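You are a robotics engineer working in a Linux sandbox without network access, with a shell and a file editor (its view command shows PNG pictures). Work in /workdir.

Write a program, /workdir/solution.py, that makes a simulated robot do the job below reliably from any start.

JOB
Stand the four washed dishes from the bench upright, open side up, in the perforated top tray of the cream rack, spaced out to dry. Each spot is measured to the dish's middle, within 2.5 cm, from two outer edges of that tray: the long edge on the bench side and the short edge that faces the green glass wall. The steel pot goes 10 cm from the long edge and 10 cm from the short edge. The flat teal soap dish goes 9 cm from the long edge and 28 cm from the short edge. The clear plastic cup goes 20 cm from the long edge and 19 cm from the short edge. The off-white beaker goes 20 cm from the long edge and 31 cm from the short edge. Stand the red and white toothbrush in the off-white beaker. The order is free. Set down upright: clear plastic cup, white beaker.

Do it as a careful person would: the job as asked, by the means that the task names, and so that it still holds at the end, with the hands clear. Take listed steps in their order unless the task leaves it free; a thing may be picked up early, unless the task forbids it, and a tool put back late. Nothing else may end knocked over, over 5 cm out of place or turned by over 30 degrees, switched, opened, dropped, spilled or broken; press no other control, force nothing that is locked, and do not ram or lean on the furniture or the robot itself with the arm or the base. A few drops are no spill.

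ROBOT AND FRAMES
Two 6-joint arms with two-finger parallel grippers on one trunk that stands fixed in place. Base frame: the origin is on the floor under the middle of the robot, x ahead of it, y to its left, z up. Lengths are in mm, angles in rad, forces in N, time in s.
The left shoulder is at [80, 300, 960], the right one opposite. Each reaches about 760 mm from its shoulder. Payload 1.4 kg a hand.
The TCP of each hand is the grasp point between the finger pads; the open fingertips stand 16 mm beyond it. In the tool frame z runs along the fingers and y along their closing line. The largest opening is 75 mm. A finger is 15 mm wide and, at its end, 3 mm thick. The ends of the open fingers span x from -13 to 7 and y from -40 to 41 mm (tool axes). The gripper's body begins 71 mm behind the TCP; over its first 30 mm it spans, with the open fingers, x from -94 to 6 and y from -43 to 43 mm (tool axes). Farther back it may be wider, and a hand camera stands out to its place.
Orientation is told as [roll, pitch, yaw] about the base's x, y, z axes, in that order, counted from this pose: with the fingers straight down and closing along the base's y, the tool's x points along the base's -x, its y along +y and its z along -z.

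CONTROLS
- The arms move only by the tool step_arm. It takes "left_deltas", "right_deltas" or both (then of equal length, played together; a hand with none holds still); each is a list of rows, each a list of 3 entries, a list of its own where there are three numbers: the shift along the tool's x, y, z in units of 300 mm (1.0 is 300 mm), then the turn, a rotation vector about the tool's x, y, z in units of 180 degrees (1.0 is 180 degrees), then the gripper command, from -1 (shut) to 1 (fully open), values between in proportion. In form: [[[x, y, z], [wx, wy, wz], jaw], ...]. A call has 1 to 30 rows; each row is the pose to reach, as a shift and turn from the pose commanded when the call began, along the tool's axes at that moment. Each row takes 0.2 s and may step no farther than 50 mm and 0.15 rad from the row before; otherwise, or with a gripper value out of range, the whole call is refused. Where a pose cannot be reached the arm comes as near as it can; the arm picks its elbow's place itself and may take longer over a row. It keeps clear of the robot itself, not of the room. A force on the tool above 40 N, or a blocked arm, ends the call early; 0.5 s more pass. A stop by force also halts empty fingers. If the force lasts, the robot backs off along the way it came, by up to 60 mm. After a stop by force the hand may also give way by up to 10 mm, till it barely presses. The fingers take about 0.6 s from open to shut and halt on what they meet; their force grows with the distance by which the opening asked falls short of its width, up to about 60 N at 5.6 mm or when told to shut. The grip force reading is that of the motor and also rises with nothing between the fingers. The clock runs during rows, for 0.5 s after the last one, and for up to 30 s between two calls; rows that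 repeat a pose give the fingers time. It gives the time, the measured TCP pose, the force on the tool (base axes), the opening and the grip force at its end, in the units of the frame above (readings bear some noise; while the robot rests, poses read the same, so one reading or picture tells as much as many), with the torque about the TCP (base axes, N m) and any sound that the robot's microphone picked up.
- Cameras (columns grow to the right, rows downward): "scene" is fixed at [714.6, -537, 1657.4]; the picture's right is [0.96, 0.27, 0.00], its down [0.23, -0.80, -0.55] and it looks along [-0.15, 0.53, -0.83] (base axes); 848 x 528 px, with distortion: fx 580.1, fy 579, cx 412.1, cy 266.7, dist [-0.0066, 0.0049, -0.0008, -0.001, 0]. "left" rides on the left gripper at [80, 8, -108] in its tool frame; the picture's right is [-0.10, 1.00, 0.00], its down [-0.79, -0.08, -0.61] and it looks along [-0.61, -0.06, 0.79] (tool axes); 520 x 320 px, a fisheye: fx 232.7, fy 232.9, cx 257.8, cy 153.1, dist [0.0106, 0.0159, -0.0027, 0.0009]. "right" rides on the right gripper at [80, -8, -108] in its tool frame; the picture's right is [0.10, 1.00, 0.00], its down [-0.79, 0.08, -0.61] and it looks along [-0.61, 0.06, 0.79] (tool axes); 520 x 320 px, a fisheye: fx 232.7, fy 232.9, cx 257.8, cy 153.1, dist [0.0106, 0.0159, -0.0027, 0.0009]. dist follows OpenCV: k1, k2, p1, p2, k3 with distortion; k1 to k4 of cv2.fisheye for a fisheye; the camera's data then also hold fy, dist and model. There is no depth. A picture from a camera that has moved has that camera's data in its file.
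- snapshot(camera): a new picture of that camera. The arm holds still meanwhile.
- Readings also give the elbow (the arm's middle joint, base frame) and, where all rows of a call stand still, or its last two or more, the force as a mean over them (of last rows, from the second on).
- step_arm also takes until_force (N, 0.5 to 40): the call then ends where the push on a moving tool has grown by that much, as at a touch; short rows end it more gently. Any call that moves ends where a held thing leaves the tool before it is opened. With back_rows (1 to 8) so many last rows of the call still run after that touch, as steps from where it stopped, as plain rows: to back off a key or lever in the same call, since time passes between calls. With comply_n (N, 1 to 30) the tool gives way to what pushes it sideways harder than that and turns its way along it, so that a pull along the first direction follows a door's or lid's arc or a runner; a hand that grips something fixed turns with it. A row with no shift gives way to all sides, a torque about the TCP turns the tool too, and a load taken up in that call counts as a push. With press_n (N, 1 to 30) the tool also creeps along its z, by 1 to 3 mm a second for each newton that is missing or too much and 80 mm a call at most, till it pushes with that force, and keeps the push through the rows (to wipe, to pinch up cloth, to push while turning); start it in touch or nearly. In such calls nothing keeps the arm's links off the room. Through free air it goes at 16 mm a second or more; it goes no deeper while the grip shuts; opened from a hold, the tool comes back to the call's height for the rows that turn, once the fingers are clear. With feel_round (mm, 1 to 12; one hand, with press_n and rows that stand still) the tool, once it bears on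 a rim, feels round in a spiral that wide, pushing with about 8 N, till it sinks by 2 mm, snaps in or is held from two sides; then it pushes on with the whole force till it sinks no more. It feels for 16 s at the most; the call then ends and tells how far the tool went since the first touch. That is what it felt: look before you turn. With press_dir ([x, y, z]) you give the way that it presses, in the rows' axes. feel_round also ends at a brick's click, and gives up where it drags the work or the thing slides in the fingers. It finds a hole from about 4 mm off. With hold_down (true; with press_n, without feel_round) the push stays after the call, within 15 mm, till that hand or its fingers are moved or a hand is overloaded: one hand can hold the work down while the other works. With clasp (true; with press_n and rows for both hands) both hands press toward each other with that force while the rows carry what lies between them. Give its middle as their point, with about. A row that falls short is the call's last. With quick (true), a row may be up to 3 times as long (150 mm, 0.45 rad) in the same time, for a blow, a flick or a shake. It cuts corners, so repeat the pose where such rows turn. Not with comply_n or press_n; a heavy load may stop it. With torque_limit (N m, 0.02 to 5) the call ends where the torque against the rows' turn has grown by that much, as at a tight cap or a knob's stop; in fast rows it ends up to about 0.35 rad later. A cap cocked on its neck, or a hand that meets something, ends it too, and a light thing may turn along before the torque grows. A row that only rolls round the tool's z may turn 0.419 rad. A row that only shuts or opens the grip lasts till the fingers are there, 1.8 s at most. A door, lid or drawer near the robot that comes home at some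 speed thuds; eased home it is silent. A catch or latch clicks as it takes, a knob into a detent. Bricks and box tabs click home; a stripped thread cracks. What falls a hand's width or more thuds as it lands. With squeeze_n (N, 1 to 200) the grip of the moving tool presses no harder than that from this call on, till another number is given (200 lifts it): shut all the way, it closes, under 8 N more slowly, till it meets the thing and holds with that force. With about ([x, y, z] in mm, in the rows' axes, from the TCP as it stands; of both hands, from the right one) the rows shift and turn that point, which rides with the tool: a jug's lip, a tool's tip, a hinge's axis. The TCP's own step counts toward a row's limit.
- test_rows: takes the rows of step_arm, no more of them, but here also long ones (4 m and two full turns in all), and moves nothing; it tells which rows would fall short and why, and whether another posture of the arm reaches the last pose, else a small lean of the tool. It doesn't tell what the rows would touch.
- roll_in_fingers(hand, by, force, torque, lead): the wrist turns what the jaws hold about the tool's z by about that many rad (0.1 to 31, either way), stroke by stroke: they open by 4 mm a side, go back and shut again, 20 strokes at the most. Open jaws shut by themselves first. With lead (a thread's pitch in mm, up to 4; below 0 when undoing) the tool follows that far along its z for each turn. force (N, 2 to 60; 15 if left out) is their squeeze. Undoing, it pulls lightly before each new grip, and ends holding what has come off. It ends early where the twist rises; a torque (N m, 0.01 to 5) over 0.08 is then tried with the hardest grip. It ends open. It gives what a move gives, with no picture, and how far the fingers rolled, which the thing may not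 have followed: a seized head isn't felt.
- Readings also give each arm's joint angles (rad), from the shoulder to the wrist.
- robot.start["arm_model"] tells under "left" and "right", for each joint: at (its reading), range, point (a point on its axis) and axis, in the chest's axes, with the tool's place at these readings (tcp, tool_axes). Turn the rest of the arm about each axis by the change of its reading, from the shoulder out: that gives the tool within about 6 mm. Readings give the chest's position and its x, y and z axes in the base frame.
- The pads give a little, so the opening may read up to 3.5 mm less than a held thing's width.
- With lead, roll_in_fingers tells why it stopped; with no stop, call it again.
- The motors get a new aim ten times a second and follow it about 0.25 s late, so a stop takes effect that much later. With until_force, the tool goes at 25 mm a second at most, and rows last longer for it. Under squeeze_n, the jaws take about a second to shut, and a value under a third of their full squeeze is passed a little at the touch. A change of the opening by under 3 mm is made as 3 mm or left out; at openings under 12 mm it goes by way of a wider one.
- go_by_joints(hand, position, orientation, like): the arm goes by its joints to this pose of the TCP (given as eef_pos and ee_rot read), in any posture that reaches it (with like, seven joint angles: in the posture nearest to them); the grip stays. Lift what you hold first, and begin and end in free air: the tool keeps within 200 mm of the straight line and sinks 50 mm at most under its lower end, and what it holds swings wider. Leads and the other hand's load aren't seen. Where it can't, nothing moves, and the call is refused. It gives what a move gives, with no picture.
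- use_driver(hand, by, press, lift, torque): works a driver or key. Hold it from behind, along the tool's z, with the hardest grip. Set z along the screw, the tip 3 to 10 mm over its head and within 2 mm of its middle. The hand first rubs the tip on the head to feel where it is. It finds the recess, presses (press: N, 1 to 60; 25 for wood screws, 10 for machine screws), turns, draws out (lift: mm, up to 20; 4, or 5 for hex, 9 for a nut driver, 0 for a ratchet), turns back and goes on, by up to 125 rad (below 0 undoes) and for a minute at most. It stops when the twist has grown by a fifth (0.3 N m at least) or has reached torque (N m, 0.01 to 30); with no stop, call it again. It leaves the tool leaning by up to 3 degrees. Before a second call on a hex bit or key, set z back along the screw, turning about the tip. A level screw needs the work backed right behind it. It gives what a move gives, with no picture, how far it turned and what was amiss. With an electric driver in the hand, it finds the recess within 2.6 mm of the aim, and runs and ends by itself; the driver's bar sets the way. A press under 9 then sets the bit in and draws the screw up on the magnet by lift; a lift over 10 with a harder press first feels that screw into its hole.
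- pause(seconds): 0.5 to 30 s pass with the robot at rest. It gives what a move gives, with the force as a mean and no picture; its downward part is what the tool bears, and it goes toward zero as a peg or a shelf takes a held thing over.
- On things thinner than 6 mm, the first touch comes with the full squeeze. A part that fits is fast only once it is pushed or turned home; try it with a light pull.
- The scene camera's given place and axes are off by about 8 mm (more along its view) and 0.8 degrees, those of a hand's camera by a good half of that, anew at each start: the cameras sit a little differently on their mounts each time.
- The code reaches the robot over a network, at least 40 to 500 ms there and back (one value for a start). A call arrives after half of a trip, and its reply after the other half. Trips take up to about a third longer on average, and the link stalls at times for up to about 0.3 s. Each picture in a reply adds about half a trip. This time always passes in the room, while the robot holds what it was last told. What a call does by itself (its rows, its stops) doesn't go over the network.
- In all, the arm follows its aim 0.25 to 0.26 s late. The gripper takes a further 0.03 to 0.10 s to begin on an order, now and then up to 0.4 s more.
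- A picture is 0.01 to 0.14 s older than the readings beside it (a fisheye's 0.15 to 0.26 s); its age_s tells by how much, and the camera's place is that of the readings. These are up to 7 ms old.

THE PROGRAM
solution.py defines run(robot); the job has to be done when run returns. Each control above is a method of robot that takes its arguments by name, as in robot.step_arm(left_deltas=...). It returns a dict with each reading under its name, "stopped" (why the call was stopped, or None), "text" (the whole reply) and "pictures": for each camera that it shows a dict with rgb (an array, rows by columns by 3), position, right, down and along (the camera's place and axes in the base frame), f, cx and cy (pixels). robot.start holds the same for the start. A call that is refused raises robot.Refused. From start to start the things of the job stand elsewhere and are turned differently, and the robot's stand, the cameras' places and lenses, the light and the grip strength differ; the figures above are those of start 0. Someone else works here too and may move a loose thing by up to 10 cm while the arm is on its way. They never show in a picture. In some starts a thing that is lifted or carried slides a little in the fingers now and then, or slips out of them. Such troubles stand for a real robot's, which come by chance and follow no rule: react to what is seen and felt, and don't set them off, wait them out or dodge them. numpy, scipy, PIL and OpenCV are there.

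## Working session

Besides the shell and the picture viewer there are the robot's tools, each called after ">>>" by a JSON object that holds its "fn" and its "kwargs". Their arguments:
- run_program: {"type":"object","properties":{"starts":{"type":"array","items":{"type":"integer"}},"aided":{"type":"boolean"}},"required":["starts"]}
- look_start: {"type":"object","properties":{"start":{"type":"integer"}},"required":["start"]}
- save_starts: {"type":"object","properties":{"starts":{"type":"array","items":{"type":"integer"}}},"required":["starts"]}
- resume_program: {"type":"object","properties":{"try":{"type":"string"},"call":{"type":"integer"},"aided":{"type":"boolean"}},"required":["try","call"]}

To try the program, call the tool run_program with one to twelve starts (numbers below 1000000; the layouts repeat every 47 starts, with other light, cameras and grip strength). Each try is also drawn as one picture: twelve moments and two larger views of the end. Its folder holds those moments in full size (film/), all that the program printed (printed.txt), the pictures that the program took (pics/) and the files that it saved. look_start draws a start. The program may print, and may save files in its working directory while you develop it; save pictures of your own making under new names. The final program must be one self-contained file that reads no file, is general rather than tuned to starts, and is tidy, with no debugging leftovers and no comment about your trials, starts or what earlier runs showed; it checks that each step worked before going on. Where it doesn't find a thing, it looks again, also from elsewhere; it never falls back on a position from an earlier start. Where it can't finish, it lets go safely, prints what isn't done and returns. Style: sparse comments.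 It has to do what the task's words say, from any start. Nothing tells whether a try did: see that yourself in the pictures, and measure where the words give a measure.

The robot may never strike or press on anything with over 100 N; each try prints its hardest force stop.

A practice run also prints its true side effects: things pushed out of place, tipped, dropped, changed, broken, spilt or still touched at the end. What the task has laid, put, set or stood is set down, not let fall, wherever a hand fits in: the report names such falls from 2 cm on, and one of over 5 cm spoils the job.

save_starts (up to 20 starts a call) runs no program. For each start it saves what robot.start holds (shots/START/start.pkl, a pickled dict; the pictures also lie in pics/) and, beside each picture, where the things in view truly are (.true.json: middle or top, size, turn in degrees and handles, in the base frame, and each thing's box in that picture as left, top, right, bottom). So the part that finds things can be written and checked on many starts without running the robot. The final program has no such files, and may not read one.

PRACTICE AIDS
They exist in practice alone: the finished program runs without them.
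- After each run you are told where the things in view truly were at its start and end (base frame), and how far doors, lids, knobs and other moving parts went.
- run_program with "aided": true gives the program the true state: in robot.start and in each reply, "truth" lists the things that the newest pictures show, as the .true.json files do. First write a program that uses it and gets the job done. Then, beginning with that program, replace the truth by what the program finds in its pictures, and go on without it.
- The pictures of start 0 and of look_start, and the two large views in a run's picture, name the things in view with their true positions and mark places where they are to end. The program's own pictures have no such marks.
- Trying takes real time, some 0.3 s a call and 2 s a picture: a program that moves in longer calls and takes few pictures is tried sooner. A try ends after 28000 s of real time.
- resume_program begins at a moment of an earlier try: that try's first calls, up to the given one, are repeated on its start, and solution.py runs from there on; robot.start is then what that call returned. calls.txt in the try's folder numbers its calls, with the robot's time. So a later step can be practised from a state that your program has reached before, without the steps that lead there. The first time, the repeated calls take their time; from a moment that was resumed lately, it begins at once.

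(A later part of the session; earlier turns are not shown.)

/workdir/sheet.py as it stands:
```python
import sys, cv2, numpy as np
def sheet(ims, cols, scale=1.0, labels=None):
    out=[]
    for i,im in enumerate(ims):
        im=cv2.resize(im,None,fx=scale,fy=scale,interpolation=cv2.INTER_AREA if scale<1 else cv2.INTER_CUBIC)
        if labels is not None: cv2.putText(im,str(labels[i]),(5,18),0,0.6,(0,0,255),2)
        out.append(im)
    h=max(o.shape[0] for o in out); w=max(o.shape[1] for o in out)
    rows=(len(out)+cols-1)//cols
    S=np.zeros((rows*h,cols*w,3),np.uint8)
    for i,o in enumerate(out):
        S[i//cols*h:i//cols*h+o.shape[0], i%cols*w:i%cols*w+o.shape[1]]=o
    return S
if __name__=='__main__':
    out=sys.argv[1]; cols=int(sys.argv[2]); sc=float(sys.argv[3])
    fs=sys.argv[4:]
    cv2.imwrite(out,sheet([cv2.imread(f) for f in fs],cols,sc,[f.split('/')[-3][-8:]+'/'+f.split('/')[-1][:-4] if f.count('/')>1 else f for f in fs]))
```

View /workdir/v/a.png

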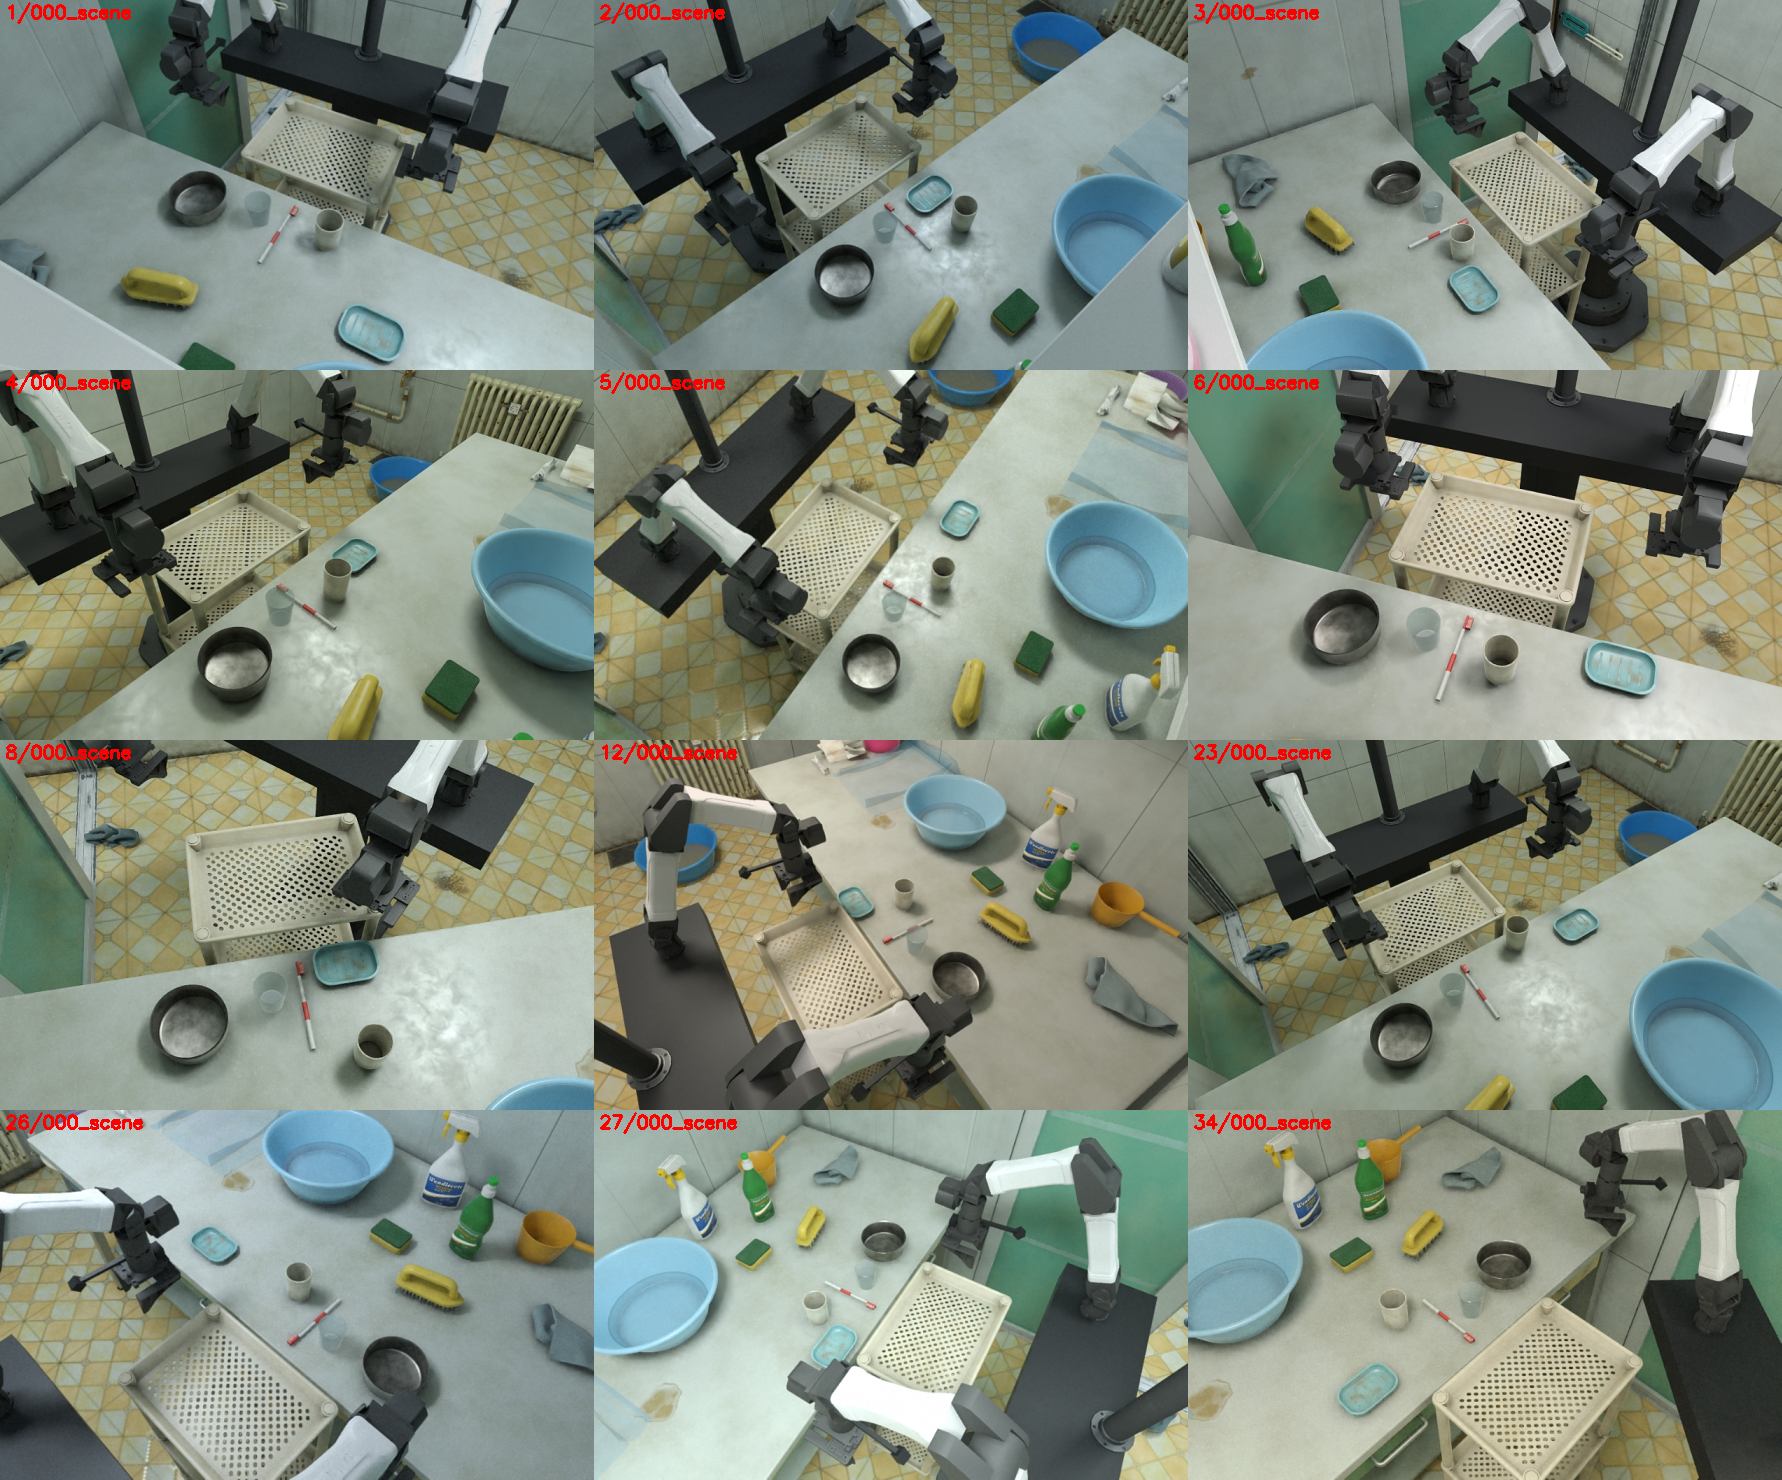

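```bash
cd /workdir; python3 -c "
import cv2,numpy as np
from sheet import sheet
a=cv2.imread('shots/6/pics/000_scene.png'); b=cv2.imread('shots/34/pics/000_scene.png')
A=cv2.resize(a[130:500,140:700],None,fx=3,fy=3,interpolation=cv2.INTER_CUBIC)
cv2.imwrite('v/a.png',A)
c=cv2.imread('shots/12/pics/000_scene.png');d=cv2.imread('shots/26/pics/000_scene.png')
cv2.imwrite('v/b.png',sheet([c[80:260,180:360],d[110:290,80:260],b[0:180,540:720],cv2.resize(cv2.imread('shots/0/pics/000_left.png'),(180,111)),],4,2.5)[:, :1350])
cv2.imwrite('v/c.png',sheet([cv2.imread('shots/0/pics/000_left.png'),cv2.imread('shots/8/pics/000_left.png')],2,1.7))
"
```

```text
(no output)
```

View /workdir/v/a.png

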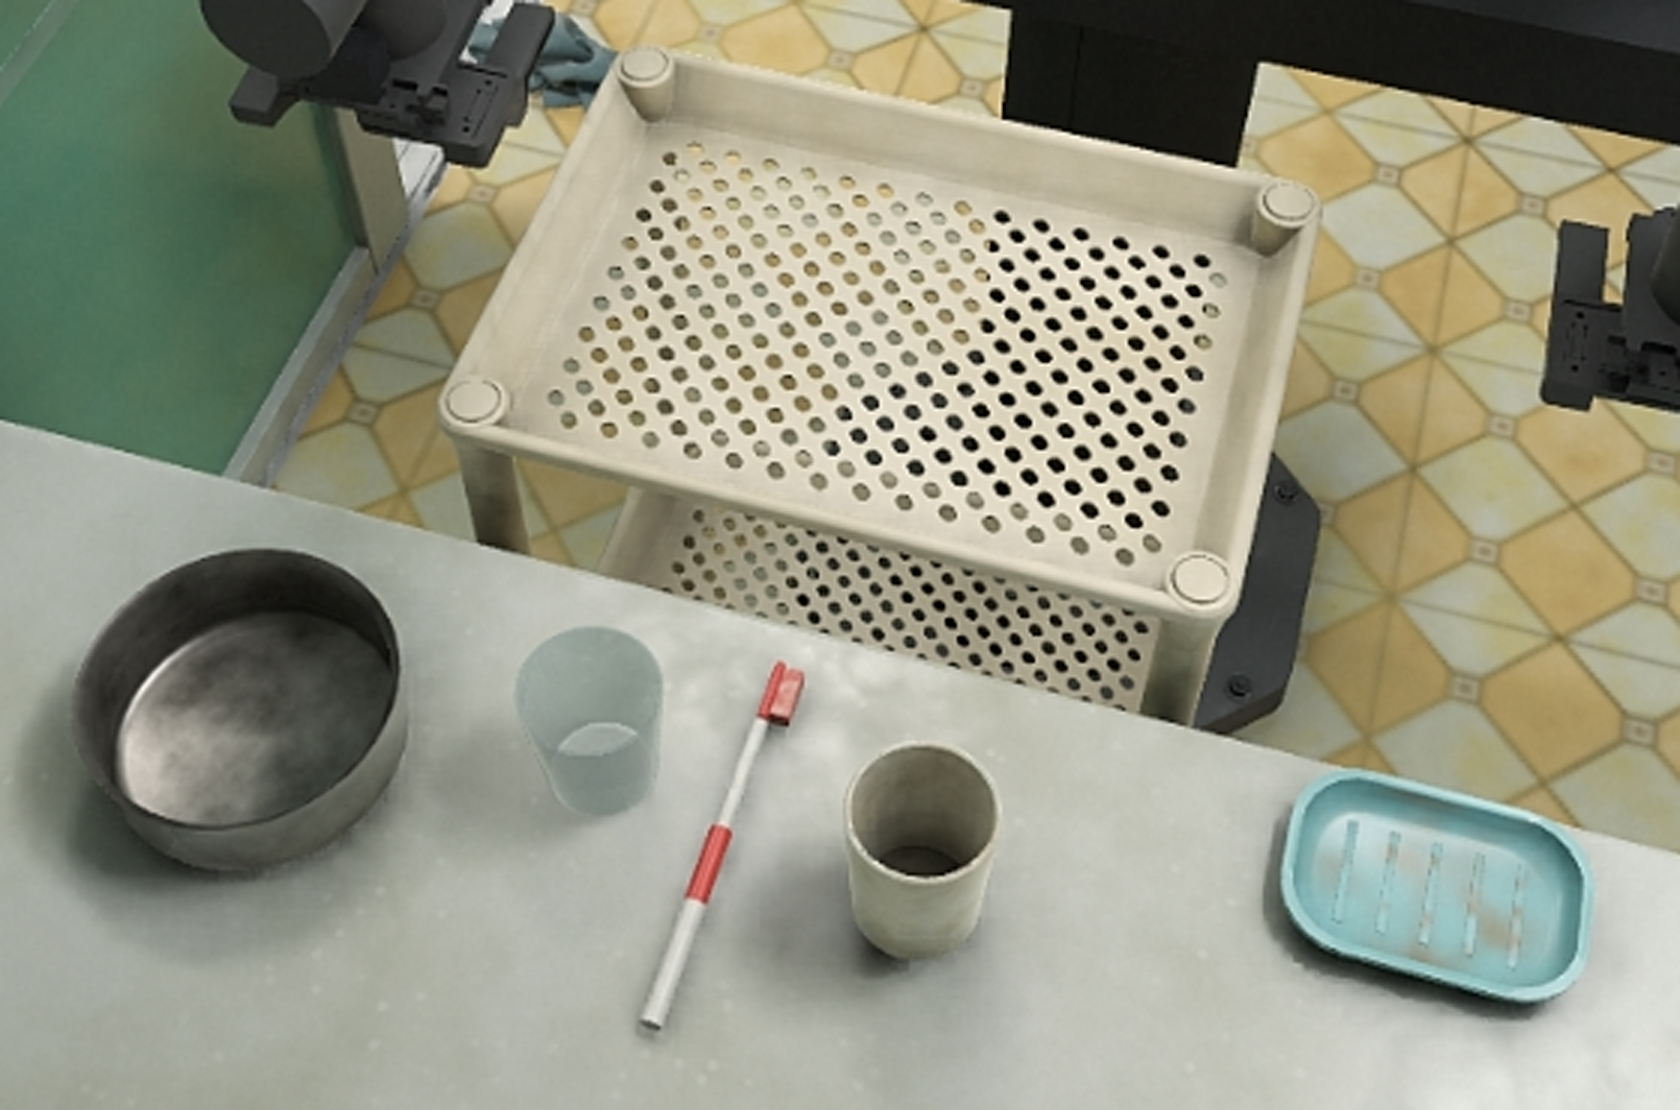

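View /workdir/v/b.png

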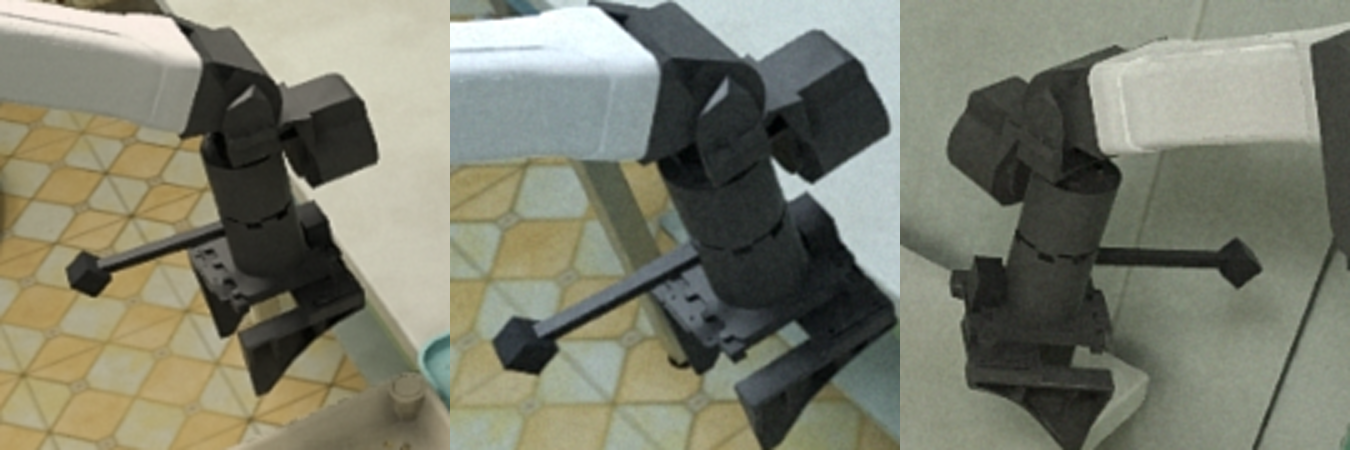

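View /workdir/v/c.png

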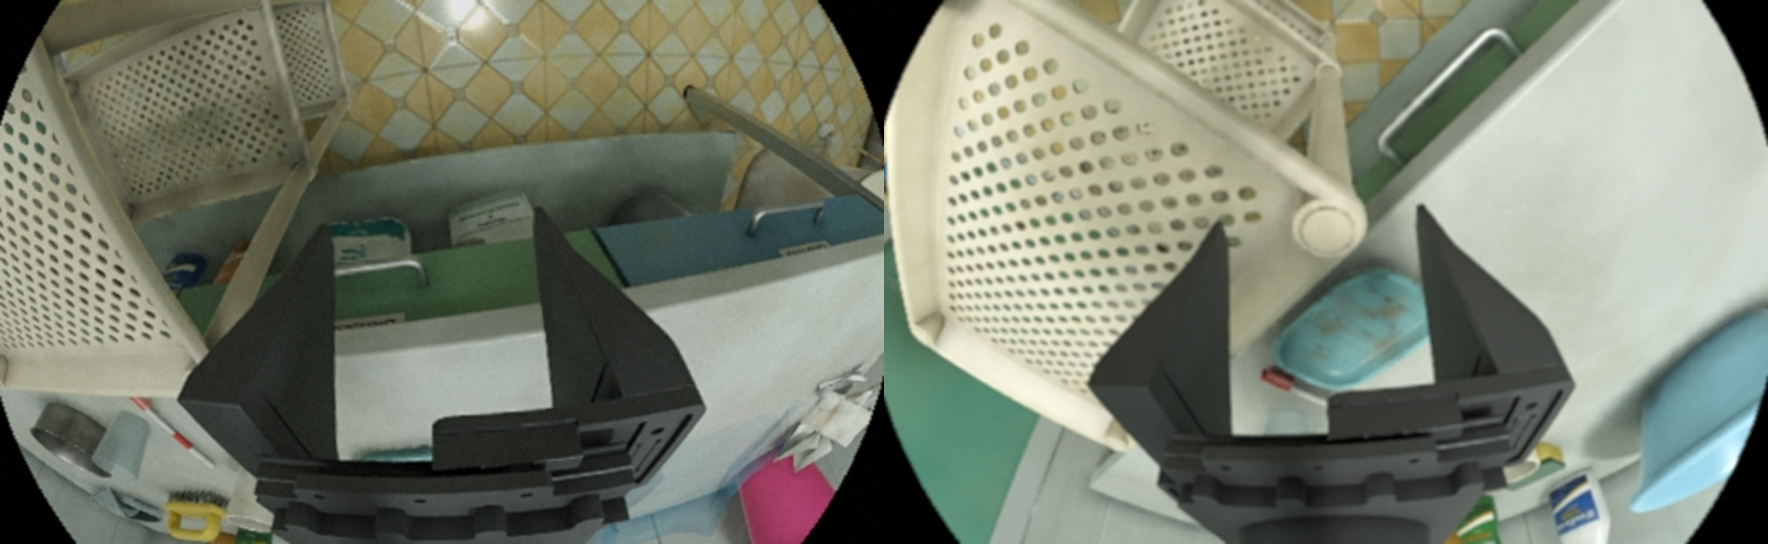

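```bash
cd /workdir; cat > geo.py <<'E'
import numpy as np, cv2, pickle, json
from scipy.spatial.transform import Rotation as Rot
def rotv(v): return Rot.from_rotvec(v).as_matrix()
def rz(a): return rotv([0,0,a])
class Cam:
    def __init__(s, pic):
        s.rgb=pic.get('rgb'); s.p=np.array(pic['position'],float)
        R=np.array([pic['right'],pic['down'],pic['along']],float).T
        u,_,vt=np.linalg.svd(R); s.R=u@vt
        s.f=np.array([pic['f'],pic.get('fy',pic['f'])]); s.c=np.array([pic['cx'],pic['cy']])
        s.k=np.array(pic['dist'],float); s.fish=pic['model']=='fisheye'
    def project(s,P):
        q=(np.asarray(P,float)-s.p)@s.R
        if s.fish:
            r=np.hypot(q[...,0],q[...,1])+1e-9; t=np.arctan2(r,q[...,2]); t2=t*t; k=s.k
            d=t*(1+t2*(k[0]+t2*(k[1]+t2*(k[2]+t2*k[3]))))
            return q[...,:2]*(d/r)[...,None]*s.f+s.c
        x=q[...,0]/q[...,2]; y=q[...,1]/q[...,2]; r2=x*x+y*y; k1,k2,p1,p2,k3=s.k
        g=1+r2*(k1+r2*(k2+r2*k3))
        return np.stack([x*g+2*p1*x*y+p2*(r2+2*x*x), y*g+p1*(r2+2*y*y)+2*p2*x*y],-1)*s.f+s.c
    def rays(s,uv):
        uv=np.asarray(uv,float); m=(uv-s.c)/s.f
        if s.fish:
            d=np.hypot(m[...,0],m[...,1])+1e-9; t=d.copy(); k=s.k
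            for _ in range(12):
                t2=t*t; t=d/(1+t2*(k[0]+t2*(k[1]+t2*(k[2]+t2*k[3]))))
            q=np.concatenate([m*(np.sin(t)/d)[...,None],np.cos(t)[...,None]],-1)
        else:
            K=np.array([[s.f[0],0,s.c[0]],[0,s.f[1],s.c[1]],[0,0,1]])
            n=cv2.undistortPoints(uv.reshape(-1,1,2),K,s.k).reshape(uv.shape)
            q=np.concatenate([n,np.ones(n.shape[:-1]+(1,))],-1); q/=np.linalg.norm(q,axis=-1,keepdims=True)
        return q@s.R.T
    def hit(s,uv,z):
        d=s.rays(uv); return s.p+d*((z-s.p[2])/d[...,2])[...,None]
def load(s):
    d=pickle.load(open(f'/workdir/shots/{s}/start.pkl','rb'))
    T={}
    for c in ['left','right','scene']:
        for x in json.load(open(f'/workdir/shots/{s}/pics/000_{c}.true.json'))['things']: T[x['name'].split()[-1]]=x
    return d,T
def rectify(cam,z,c,yaw,xr,yr,step=1.0,img=None):
    xs=np.arange(xr[0],xr[1],step); ys=np.arange(yr[0],yr[1],step)
    X,Y=np.meshgrid(xs,ys); P=np.stack([X,Y,0*X],-1)@rz(yaw).T+[c[0],c[1],z]
    uv=cam.project(P).astype(np.float32)
    return cv2.remap(cam.rgb if img is None else img,uv[...,0],uv[...,1],cv2.INTER_CUBIC)
E
python3 -c "
from geo import *
from sheet import sheet
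ims=[]
for s in [6,34,2,12]:
    d,T=load(s); cam=Cam(d['pictures']['scene'])
    im=rectify(cam,820,T['tray']['top'],np.radians(T['tray']['yaw']+90),(-170,200),(-220,220),0.8)[...,::-1].copy()
    cv2.drawMarker(im,(int(170/.8),int(220/.8)),(0,0,255))
    ims.append(im)
cv2.imwrite('v/a.png',sheet(ims,4))
"
```

```text
(no output)
```

View /workdir/v/a.png

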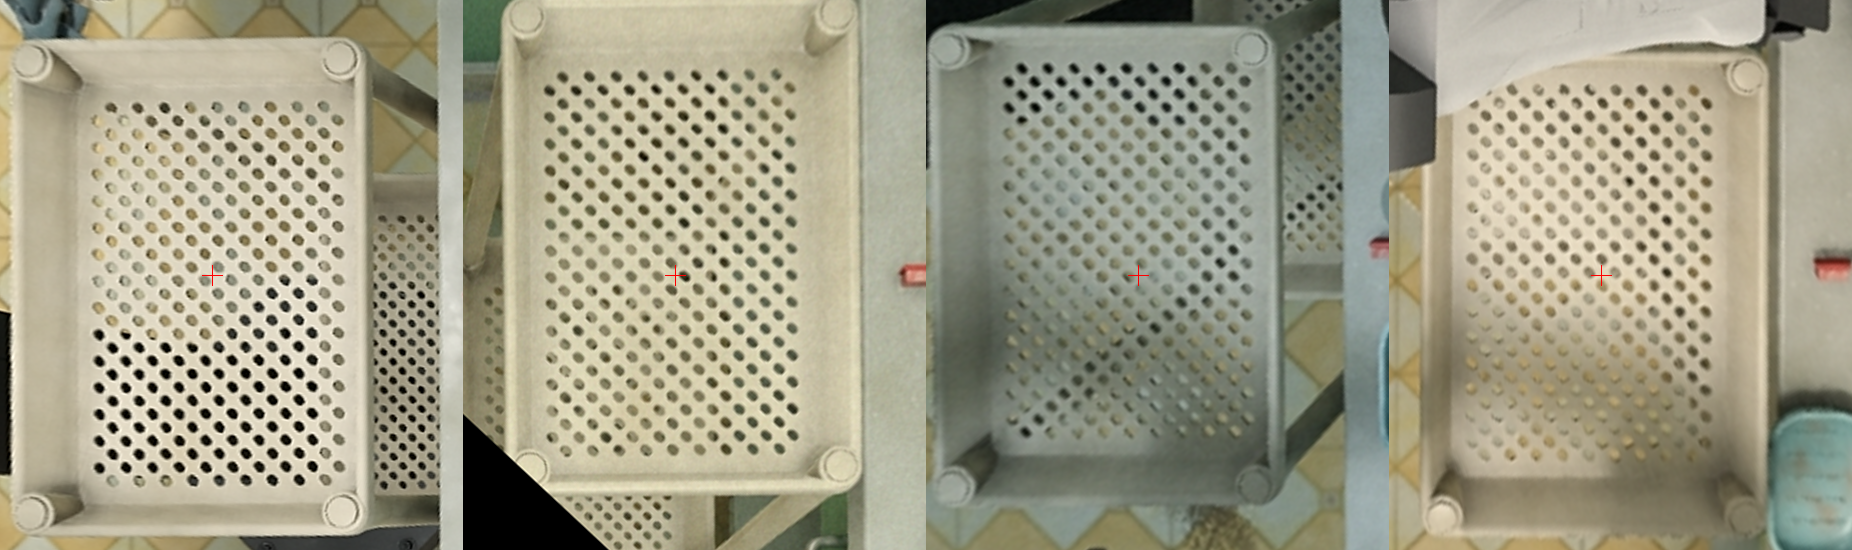

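```bash
cd /workdir; cat > kin.py <<'E'
from geo import *
DOWN=np.diag([-1.,1.,-1.])
def read_rot(rpy): return Rot.from_euler('xyz',rpy).as_matrix()@DOWN
def fk(m,q,chest=(0,0,960)):
    R=np.eye(3); t=np.zeros(3); pts=[]
    for a,p,q0,qi in zip(m['axis'],m['point'],m['at'],q):
        a=np.array(a); p=np.array(p); pts.append(R@p+t+chest)
        if not a.any(): continue
        Ri=rotv(a/np.linalg.norm(a)*(qi-q0)); t=t+R@(p-Ri@p); R=R@Ri
    return R@np.array(m['tcp'])+t+chest, R@np.array(m['tool_axes']).T, np.array(pts)
def tool_rot(head,tilt,spin=0.):
    return rz(head)@rotv([0,-tilt,0])@DOWN@rz(spin)
E
python3 -c "
from kin import *
np.set_printoptions(precision=1,suppress=True)
for s in [0,3,34]:
  d,T=load(s)
  for h in ['left','right']:
    m=d['arm_model'][h]
    p,R,pts=fk(m,[0,0,0,np.pi/2,0,np.pi/2,0],(0,0,0))
    print(s,h,p,R.round(3).tolist(),pts.round(1).tolist())
"
cat > solution.py <<'E'
import numpy as np, pickle, time, os
from scipy.spatial.transform import Rotation as Rot
DOWN=np.diag([-1.,1.,-1.])
def rotv(v): return Rot.from_rotvec(v).as_matrix()
def rz(a): return rotv([0,0,a])
def read_rot(rpy): return Rot.from_euler('xyz',rpy).as_matrix()@DOWN
def tool_rot(head,tilt,spin=0.): return rz(np.radians(head))@rotv([0,-np.radians(tilt),0])@DOWN@rz(np.radians(spin))
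def run(robot):
    log=[]; st=dict(robot.start)
    print(os.getcwd(), os.listdir('.'), [k for k in robot.start], [a for a in dir(robot) if not a.startswith('_')])
    def note(tag,r,**kw):
        st.update(r); log.append((tag,r,kw)); return r
    def move(h,p,R,jaw=1,**kw):
        p0=np.array(st[h+'_eef_pos']); R0=read_rot(st[h+'_ee_rot'])
        d=R0.T@(np.array(p)-p0); w=Rot.from_matrix(R0.T@R).as_rotvec()
        n=int(max(np.linalg.norm(d)/35,np.linalg.norm(w)/.12))+1
        rows=[[list(d*k/n/300),list(w*k/n/np.pi),jaw] for k in range(1,n+1)]
        t=time.time(); r=note('move',robot.step_arm(**{h+'_deltas':rows},**kw),p=p,R=R,h=h)
        print('move',n,round(time.time()-t,2),r['time_s'],np.round(np.array(r[h+'_eef_pos'])-p,1),np.degrees(Rot.from_matrix(read_rot(r[h+'_ee_rot'])@R.T).as_rotvec()).round(2),r[h+'_wrist_force'],r['stopped'],list(r.get('pictures',{})))
        return r
    def snap(c):
        t=time.time(); r=robot.snapshot(camera=c); log.append(('snap',r,dict(st={k:v for k,v in st.items() if k!='pictures'}))); print('snap',c,round(time.time()-t,2)); return r
    r=move('left',[397,300,1000],tool_rot(0,0)); print(r['text']); print([k for k in r])
    r=snap('left'); print(r['text']); print([k for k in r])
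    move('right',[397,-300,1000],tool_rot(0,0))
    for p,a in [([400,0,980],(-40,0)),([400,0,980],(-40,30)),([450,-50,980],(-40,45)),([420,-50,980],(-40,30,60)),([420,0,980],(-40,30,-60)),([560,100,980],(-20,45)),([660,80,950],(-20,45)),([640,220,900],(-7,45)),([600,-70,940],(-35,50))]:
        move('left',p,tool_rot(*a)); move('left',p,tool_rot(*a)); snap('left')
    snap('scene')
    move('left',[397,300,1000],tool_rot(0,0))
    for p,a in [([400,-80,980],(30,0)),([400,-50,980],(30,30)),([480,-50,980],(30,45)),([610,-240,920],(5,45)),([600,-125,930],(18,45))]:
        move('right',p,tool_rot(*a)); move('right',p,tool_rot(*a)); snap('right')
    snap('scene')
    pickle.dump(log,open('log.pkl','wb'))
E
```

```text
0 left [565.4 299.9 280. ] [[-0.0, 0.0, 1.0], [-0.0, 1.0, -0.0], [-1.0, -0.0, -0.0]] [[60.0, 300.0, -40.9], [80.0, 299.9, 0.0], [80.0, 299.9, 0.0], [80.0, 300.0, 264.0], [325.0, 300.0, 324.0], [399.0, 300.0, 363.5], [434.3, 300.0, 324.0]]
0 right [ 565.3 -300.   280. ] [[0.0, -0.0, 1.0], [-0.0, 1.0, 0.0], [-1.0, -0.0, 0.0]] [[60.0, -300.0, -40.9], [80.0, -300.0, 0.0], [80.0, -300.0, 0.0], [79.9, -300.0, 264.0], [325.0, -300.0, 324.0], [398.9, -299.9, 363.6], [434.3, -299.9, 324.0]]
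3 left [565.2 300.  279.9] [[-0.0, -0.0, 1.0], [0.0, 1.0, 0.0], [-1.0, 0.0, -0.0]] [[60.0, 300.0, -40.9], [80.0, 300.0, 0.0], [80.0, 300.0, 0.0], [80.0, 300.0, 263.9], [325.0, 300.0, 324.0], [399.0, 300.0, 363.5], [434.3, 300.0, 324.0]]
3 right [ 565.3 -300.1  280. ] [[-0.0, -0.0, 1.0], [-0.0, 1.0, 0.0], [-1.0, -0.0, 0.0]] [[60.0, -300.0, -40.9], [80.0, -300.0, 0.0], [80.0, -300.0, 0.0], [80.0, -300.0, 264.0], [325.0, -300.0, 324.0], [399.0, -300.0, 363.6], [434.3, -300.0, 324.0]]
34 left [565.4 300.  280.1] [[0.0, 0.0, 1.0], [-0.0, 1.0, -0.0], [-1.0, -0.0, 0.0]] [[60.0, 300.0, -40.9], [80.0, 300.0, 0.0], [80.0, 300.0, 0.0], [80.0, 300.0, 264.0], [325.0, 300.0, 324.0], [399.0, 300.0, 363.5], [434.3, 300.0, 324.0]]
34 right [ 565.3 -300.   280. ] [[-0.0, 0.0, 1.0], [0.0, 1.0, -0.0], [-1.0, -0.0, -0.0]] [[60.0, -300.0, -40.9], [80.0, -300.0, 0.0], [80.0, -300.0, 0.0], [80.0, -299.9, 264.0], [325.0, -300.0, 324.0], [399.0, -300.0, 363.5], [434.3, -300.0, 324.0]]
```

>>> {"fn": "run_program", "kwargs": {"starts": [0], "aided": true}}

```text
start 0: the program ran to its end; ended at 59 s after 48 calls; force stops 0; side effects: none; picture: runs/004_start0/film.png
truly, at the start (base frame, mm): steel pot middle [678.0, -260.0, 826.0], turned -90.0 degrees; top rack tray top [390.0, -50.0, 820.0], turned -90.0 degrees; soap dish middle [748.0, 224.0, 808.0], turned -90.0 degrees; clear dosing cup middle [647.0, -110.0, 835.0], turned -90.0 degrees; white beaker middle [737.0, 40.0, 843.0], turned 60.0 degrees; old toothbrush middle [665.0, -47.0, 805.0], turned -90.0 degrees; yellow bench drawer middle [754.0, -347.0, 669.0], slid to 0.0 (shut 0.0, open 330.0); green bench drawer middle [754.0, 200.0, 669.0], slid to 0.0 (shut 0.0, open 330.0)
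truly, at the end (base frame, mm): steel pot middle [678.0, -260.0, 826.0], turned -90.0 degrees; top rack tray top [390.0, -50.0, 820.0], turned -90.0 degrees; soap dish middle [748.0, 224.0, 808.0], turned -90.0 degrees; clear dosing cup middle [647.0, -110.0, 835.0], turned -90.0 degrees; white beaker middle [737.0, 40.0, 843.0], turned 60.0 degrees; old toothbrush middle [665.0, -47.0, 805.0], turned -90.0 degrees; scrubbing brush middle [909.0, -197.0, 842.0], turned -75.0 degrees; yellow bench drawer middle [754.0, -347.0, 669.0], slid to 0.0 (shut 0.0, open 330.0); sponge middle [998.0, -20.0, 816.0]
truly, parts that move: yellow bench drawer slides from 0 (shut) to 330 (open) mm: 0 at the start, 0 to 0 on the way, 0 at the end; green bench drawer slides from 0 (shut) to 330 (open) mm: 0 at the start, 0 to 0 on the way, 0 at the end
-8.2, 3.6, -4.5] None []
move 5 1.12 6.5 [ -2.4 127.1   9.1] [-0.76 -0.68 16.96] [-2.6, 2.3, -0.8] None []
snap left 0.73
move 5 1.55 8.8 [ 0.5 -1.4 -8.3] [0.64 1.15 0.15] [1.4, -0.3, 0.2] None []
move 1 0.83 9.9 [-0.2  0.   0.6] [-0.13  0.   -0.05] [0.0, -0.5, 0.2] None []
snap left 0.8
move 3 1.27 11.8 [-0.6  1.7 11.7] [-0.85 -1.13 -0.03] [2.8, -2.3, 2.4] None []
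move 1 1.08 12.8 [ 0.3  0.4 -1.9] [ 0.32 -0.24 -0.1 ] [-3.5, 3.5, -0.6] None []
snap left 0.77
move 9 2.3 15.9 [-1.  -0.1 -1.5] [-0.07  0.28  0.06] [-3.3, 4.9, -3.1] None []
move 1 0.85 16.9 [-0.1  0.4  0. ] [-0.21  0.2   0.09] [-3.6, 4.2, -1.5] None []
snap left 1.14
move 18 4.01 21.8 [ 0.6 -2.2 -6.8] [ 1.21  0.5  -0.58] [3.9, -3.5, 1.1] None []
move 1 0.85 22.8 [-0.1 -0.4  0. ] [ 0.13 -0.21  0.07] [1.1, -0.5, 0.1] None []
snap left 1.07
move 7 1.97 25.4 [-2.3  1.5  8.9] [-0.83 -0.41  0.44] [-6.5, 1.5, -2.1] None []
move 1 0.94 26.5 [0.9 0.4 0.3] [-0.19 -0.27  0.04] [1.9, -0.1, 2.0] None []
snap left 0.73
move 4 1.62 28.6 [-0.5 -2.1 -3.2] [ 0.16 -0.16  0.09] [-7.6, 2.5, -0.9] None []
move 1 1.13 29.6 [-0.3 -2.  -2.3] [ 0.12 -0.26  0.09] [-5.0, 0.6, -0.9] None []
snap left 0.8
move 5 1.68 31.9 [  0.2   0.5 -10.7] [ 0.56  1.45 -0.55] [12.7, -2.2, -0.4] None []
move 1 0.85 32.9 [0.2 0.5 0.5] [-0.17 -0.07 -0.04] [7.0, -1.8, 1.2] None []
snap left 0.71
move 9 2.34 36.0 [ 2.   3.  14.7] [-0.84 -1.53  0.62] [-11.8, 8.0, -2.6] None []
move 1 1.16 37.1 [ 0.7 -0.1 -1.7] [0.35 0.36 0.19] [8.5, -5.2, 2.0] None []
snap left 0.71
snap scene 1.05
move 13 2.89 41.6 [ 3.  -1.2 -5.8] [ 0.17  0.8  -0.29] [-2.8, -0.7, -2.5] None []
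move 7 1.57 43.6 [ -0.2 -53.8   7.7] [ 0.61 -0.34 -7.31] [-7.1, -3.5, -2.2] None []
move 2 1.36 44.9 [ -2.  -37.1   3.9] [ 0.55 -0.81 -5.02] [1.5, 0.6, 1.6] None []
snap right 0.78
move 5 1.5 47.1 [ 1.1  1.7 -5.2] [-0.42  0.92  0.48] [4.8, 4.0, 2.7] None []
move 1 0.8 48.1 [ 0.3  0.4 -0.3] [-0.16 -0.12  0.08] [3.1, 1.6, 2.1] None []
snap right 0.9
move 3 1.44 50.1 [-1.4 -0.9  9.4] [ 0.57 -0.84 -0.64] [-3.9, -2.8, -0.5] None []
move 1 1.18 51.1 [ 0.1  0.  -0.6] [-0.13 -0.18 -0.01] [-0.3, 0.0, 1.0] None []
snap right 0.77
move 7 1.78 53.7 [-2.2  0.6 -4.5] [-0.14  0.59  0.71] [-9.0, -0.6, -1.5] None []
move 1 0.79 54.7 [ 1.   0.4 -0.8] [ 0.12  0.03 -0.07] [-5.6, -0.7, -0.6] None []
snap right 0.72
move 4 1.42 56.8 [ 1.8 -1.7  2. ] [ 0.05 -0.44 -0.89] [-10.4, -4.0, -3.0] None []
move 1 1.1 57.8 [ 1.4 -0.7  1.5] [ 0.11 -0.06 -0.04] [-11.1, -3.5, -2.4] None []
snap right 0.71
snap scene 1.06
```

```bash
cd /workdir; ls runs runs/004_start0 runs/004_start0/pics | head -70; head -c 3800 runs/004_start0/printed.txt; head -5 runs/004_start0/calls.txt | cut -c1-300; python3 sheet.py v/a.png 4 0.9 $(ls runs/004_start0/pics/*_left.png runs/004_start0/pics/*_right.png | grep -v 000_)
```

```text
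runs:
004_start0

runs/004_start0:
calls.txt
film
film.png
log.pkl
pics
printed.txt
solution.py

runs/004_start0/pics:
000_left.json
000_left.png
000_right.json
000_right.png
000_scene.json
000_scene.png
002_left.json
002_left.png
007_left.json
007_left.png
010_left.json
010_left.png
014_left.json
014_left.png
018_left.json
018_left.png
022_left.json
022_left.png
025_left.json
025_left.png
029_left.json
029_left.png
032_left.json
032_left.png
036_left.json
036_left.png
037_scene.json
037_scene.png
042_right.json
042_right.png
045_right.json
045_right.png
049_right.json
049_right.png
052_right.json
052_right.png
056_right.json
056_right.png
057_scene.json
057_scene.png
/workdir/runs/004_start0 ['.link', 'solution.py', 'printed.txt', 'pics'] ['stopped', 'text', 'time_s', 'left_eef_pos', 'left_ee_rot', 'left_wrist_force', 'left_moment', 'left_finger_gap', 'left_finger_force', 'left_joint angles', 'left_elbow', 'right_eef_pos', 'right_ee_rot', 'right_wrist_force', 'right_moment', 'right_finger_gap', 'right_finger_force', 'right_joint angles', 'right_elbow', 'chest position', 'chest axes', 'truth', 'pictures', 'arm_model'] ['Refused', 'start']
move 4 1.29 1.5 [-0.3 -1.6 -1.7] [ 0.29  0.23 -0.4 ] [-3.9, 0.4, -3.4] None []
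time_s: 1.5
left_eef_pos: [396.7, 298.4, 998.3]
left_ee_rot: [0.005, 0.004, -0.007]
left_wrist_force: [-3.9, 0.4, -3.4]
left_moment: [0.05, -0.06, -0.01]
left_finger_gap: 74.9
left_finger_force: 0.1
left_joint angles: [0.007, 0.442, 0.0, 1.213, 1.492, 1.576, 0.0]
left_elbow: [193.1, 298.9, 1199.0]
right_eef_pos: [397.5, -299.5, 884.2]
right_ee_rot: [-0.007, -0.002, 0.009]
right_wrist_force: [-0.6, 0.0, 0.6]
right_moment: [0.0, 0.01, -0.01]
right_finger_gap: 74.9
right_finger_force: 0.1
right_joint angles: [0.005, 0.468, 0.0, 1.628, 1.044, 1.578, -0.003]
right_elbow: [199.1, -299.2, 1196.0]
left joints allow a turn about the tool's z of: [2.094, -2.094]
chest position: [0.2, 0.1, 959.9]
chest axes: [[1.0, 0.0, 0.0], [0.0, 1.0, 0.0], [0.0, 0.0, 1.0]]
['stopped', 'text', 'time_s', 'left_eef_pos', 'left_ee_rot', 'left_wrist_force', 'left_moment', 'left_finger_gap', 'left_finger_force', 'left_joint angles', 'left_elbow', 'right_eef_pos', 'right_ee_rot', 'right_wrist_force', 'right_moment', 'right_finger_gap', 'right_finger_force', 'right_joint angles', 'right_elbow', "left joints allow a turn about the tool's z of", 'chest position', 'chest axes', 'truth', 'pictures']
snap left 0.81
taken
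['stopped', 'text', 'taken', 'truth', 'pictures']
move 4 1.49 3.5 [-1.6 -0.3 -3.6] [-0.29  0.52  0.17] [-3.3, 0.1, -3.1] None []
move 9 1.71 5.5 [ -0.9 145.   11.2] [-0.54 -0.35 19.6 ] [-8.2, 3.6, -4.5] None []
move 5 1.12 6.5 [ -2.4 127.1   9.1] [-0.76 -0.68 16.96] [-2.6, 2.3, -0.8] None []
snap left 0.73
move 5 1.55 8.8 [ 0.5 -1.4 -8.3] [0.64 1.15 0.15] [1.4, -0.3, 0.2] None []
move 1 0.83 9.9 [-0.2  0.   0.6] [-0.13  0.   -0.05] [0.0, -0.5, 0.2] None []
snap left 0.8
move 3 1.27 11.8 [-0.6  1.7 11.7] [-0.85 -1.13 -0.03] [2.8, -2.3, 2.4] None []
move 1 1.08 12.8 [ 0.3  0.4 -1.9] [ 0.32 -0.24 -0.1 ] [-3.5, 3.5, -0.6] None []
snap left 0.77
move 9 2.3 15.9 [-1.  -0.1 -1.5] [-0.07  0.28  0.06] [-3.3, 4.9, -3.1] None []
move 1 0.85 16.9 [-0.1  0.4  0. ] [-0.21  0.2   0.09] [-3.6, 4.2, -1.5] None []
snap left 1.14
move 18 4.01 21.8 [ 0.6 -2.2 -6.8] [ 1.21  0.5  -0.58] [3.9, -3.5, 1.1] None []
move 1 0.85 22.8 [-0.1 -0.4  0. ] [ 0.13 -0.21  0.07] [1.1, -0.5, 0.1] None []
snap left 1.07
move 7 1.97 25.4 [-2.3  1.5  8.9] [-0.83 -0.41  0.44] [-6.5, 1.5, -2.1] None []
move 1 0.94 26.5 [0.9 0.4 0.3] [-0.19 -0.27  0.04] [1.9, -0.1, 2.0] None []
snap left 0.73
move 4 1.62 28.6 [-0.5 -2.1 -3.2] [ 0.16 -0.16  0.09] [-7.6, 2.5, -0.9] None []
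move 1 1.13 29.6 [-0.3 -2.  -2.3] [ 0.12 -0.26  0.09] [-5.0, 0.6, -0.9] None []
snap left 0.8
move 5 1.68 31.9 [  0.2   0.5 -10.7] [ 0.56  1.45 -0.55] [12.7, -2.2, -0.4] None []
move 1 0.85 32.9 [0.2 0.5 0.5] [-0.17 -0.07 -0.04] [7.0, -1.8, 1.2] None []
snap left 0.71
move 9 2.34 36.0 [ 2.   3.  14.7] [-0.84 -1.53  0.62] [-11.8, 8.0, -2.6] None []
move 1 1.16 37.1 [ 0.7 -0.1 -1.7] [0.35 0.36 0.19] [8.5, -5.2, 2.0] None []
snap left 0.71
snap scene 1.05
move 13 2.89 41.6 [ 3.  -1.2 -5.8] [ 0.17  0.8  -0.29] [-2.8, -0.7, -2.5] None []
move 7 1.57 43.6 [ -0.2 -53.8   7.7] [ 0.61 -0.34 -7.31] [-7.1, -3.5, -2.2] None []
move 2 1.36 44.9 [ -2.  -37.1   3.9] [ 0.55 -0.81 -5.02] [1.5, 0.6, 1.6] None []
snap right 0.78
move 5 1.5 47.1 [ 1.1  1.7 -5.2] [-0.42  0.92  0.48] [4.8, 4.0, 2.7] N1 1.5 s step_arm
2 1.8 s snapshot
3 3.5 s step_arm
4 5.5 s step_arm
5 6.5 s step_arm
```

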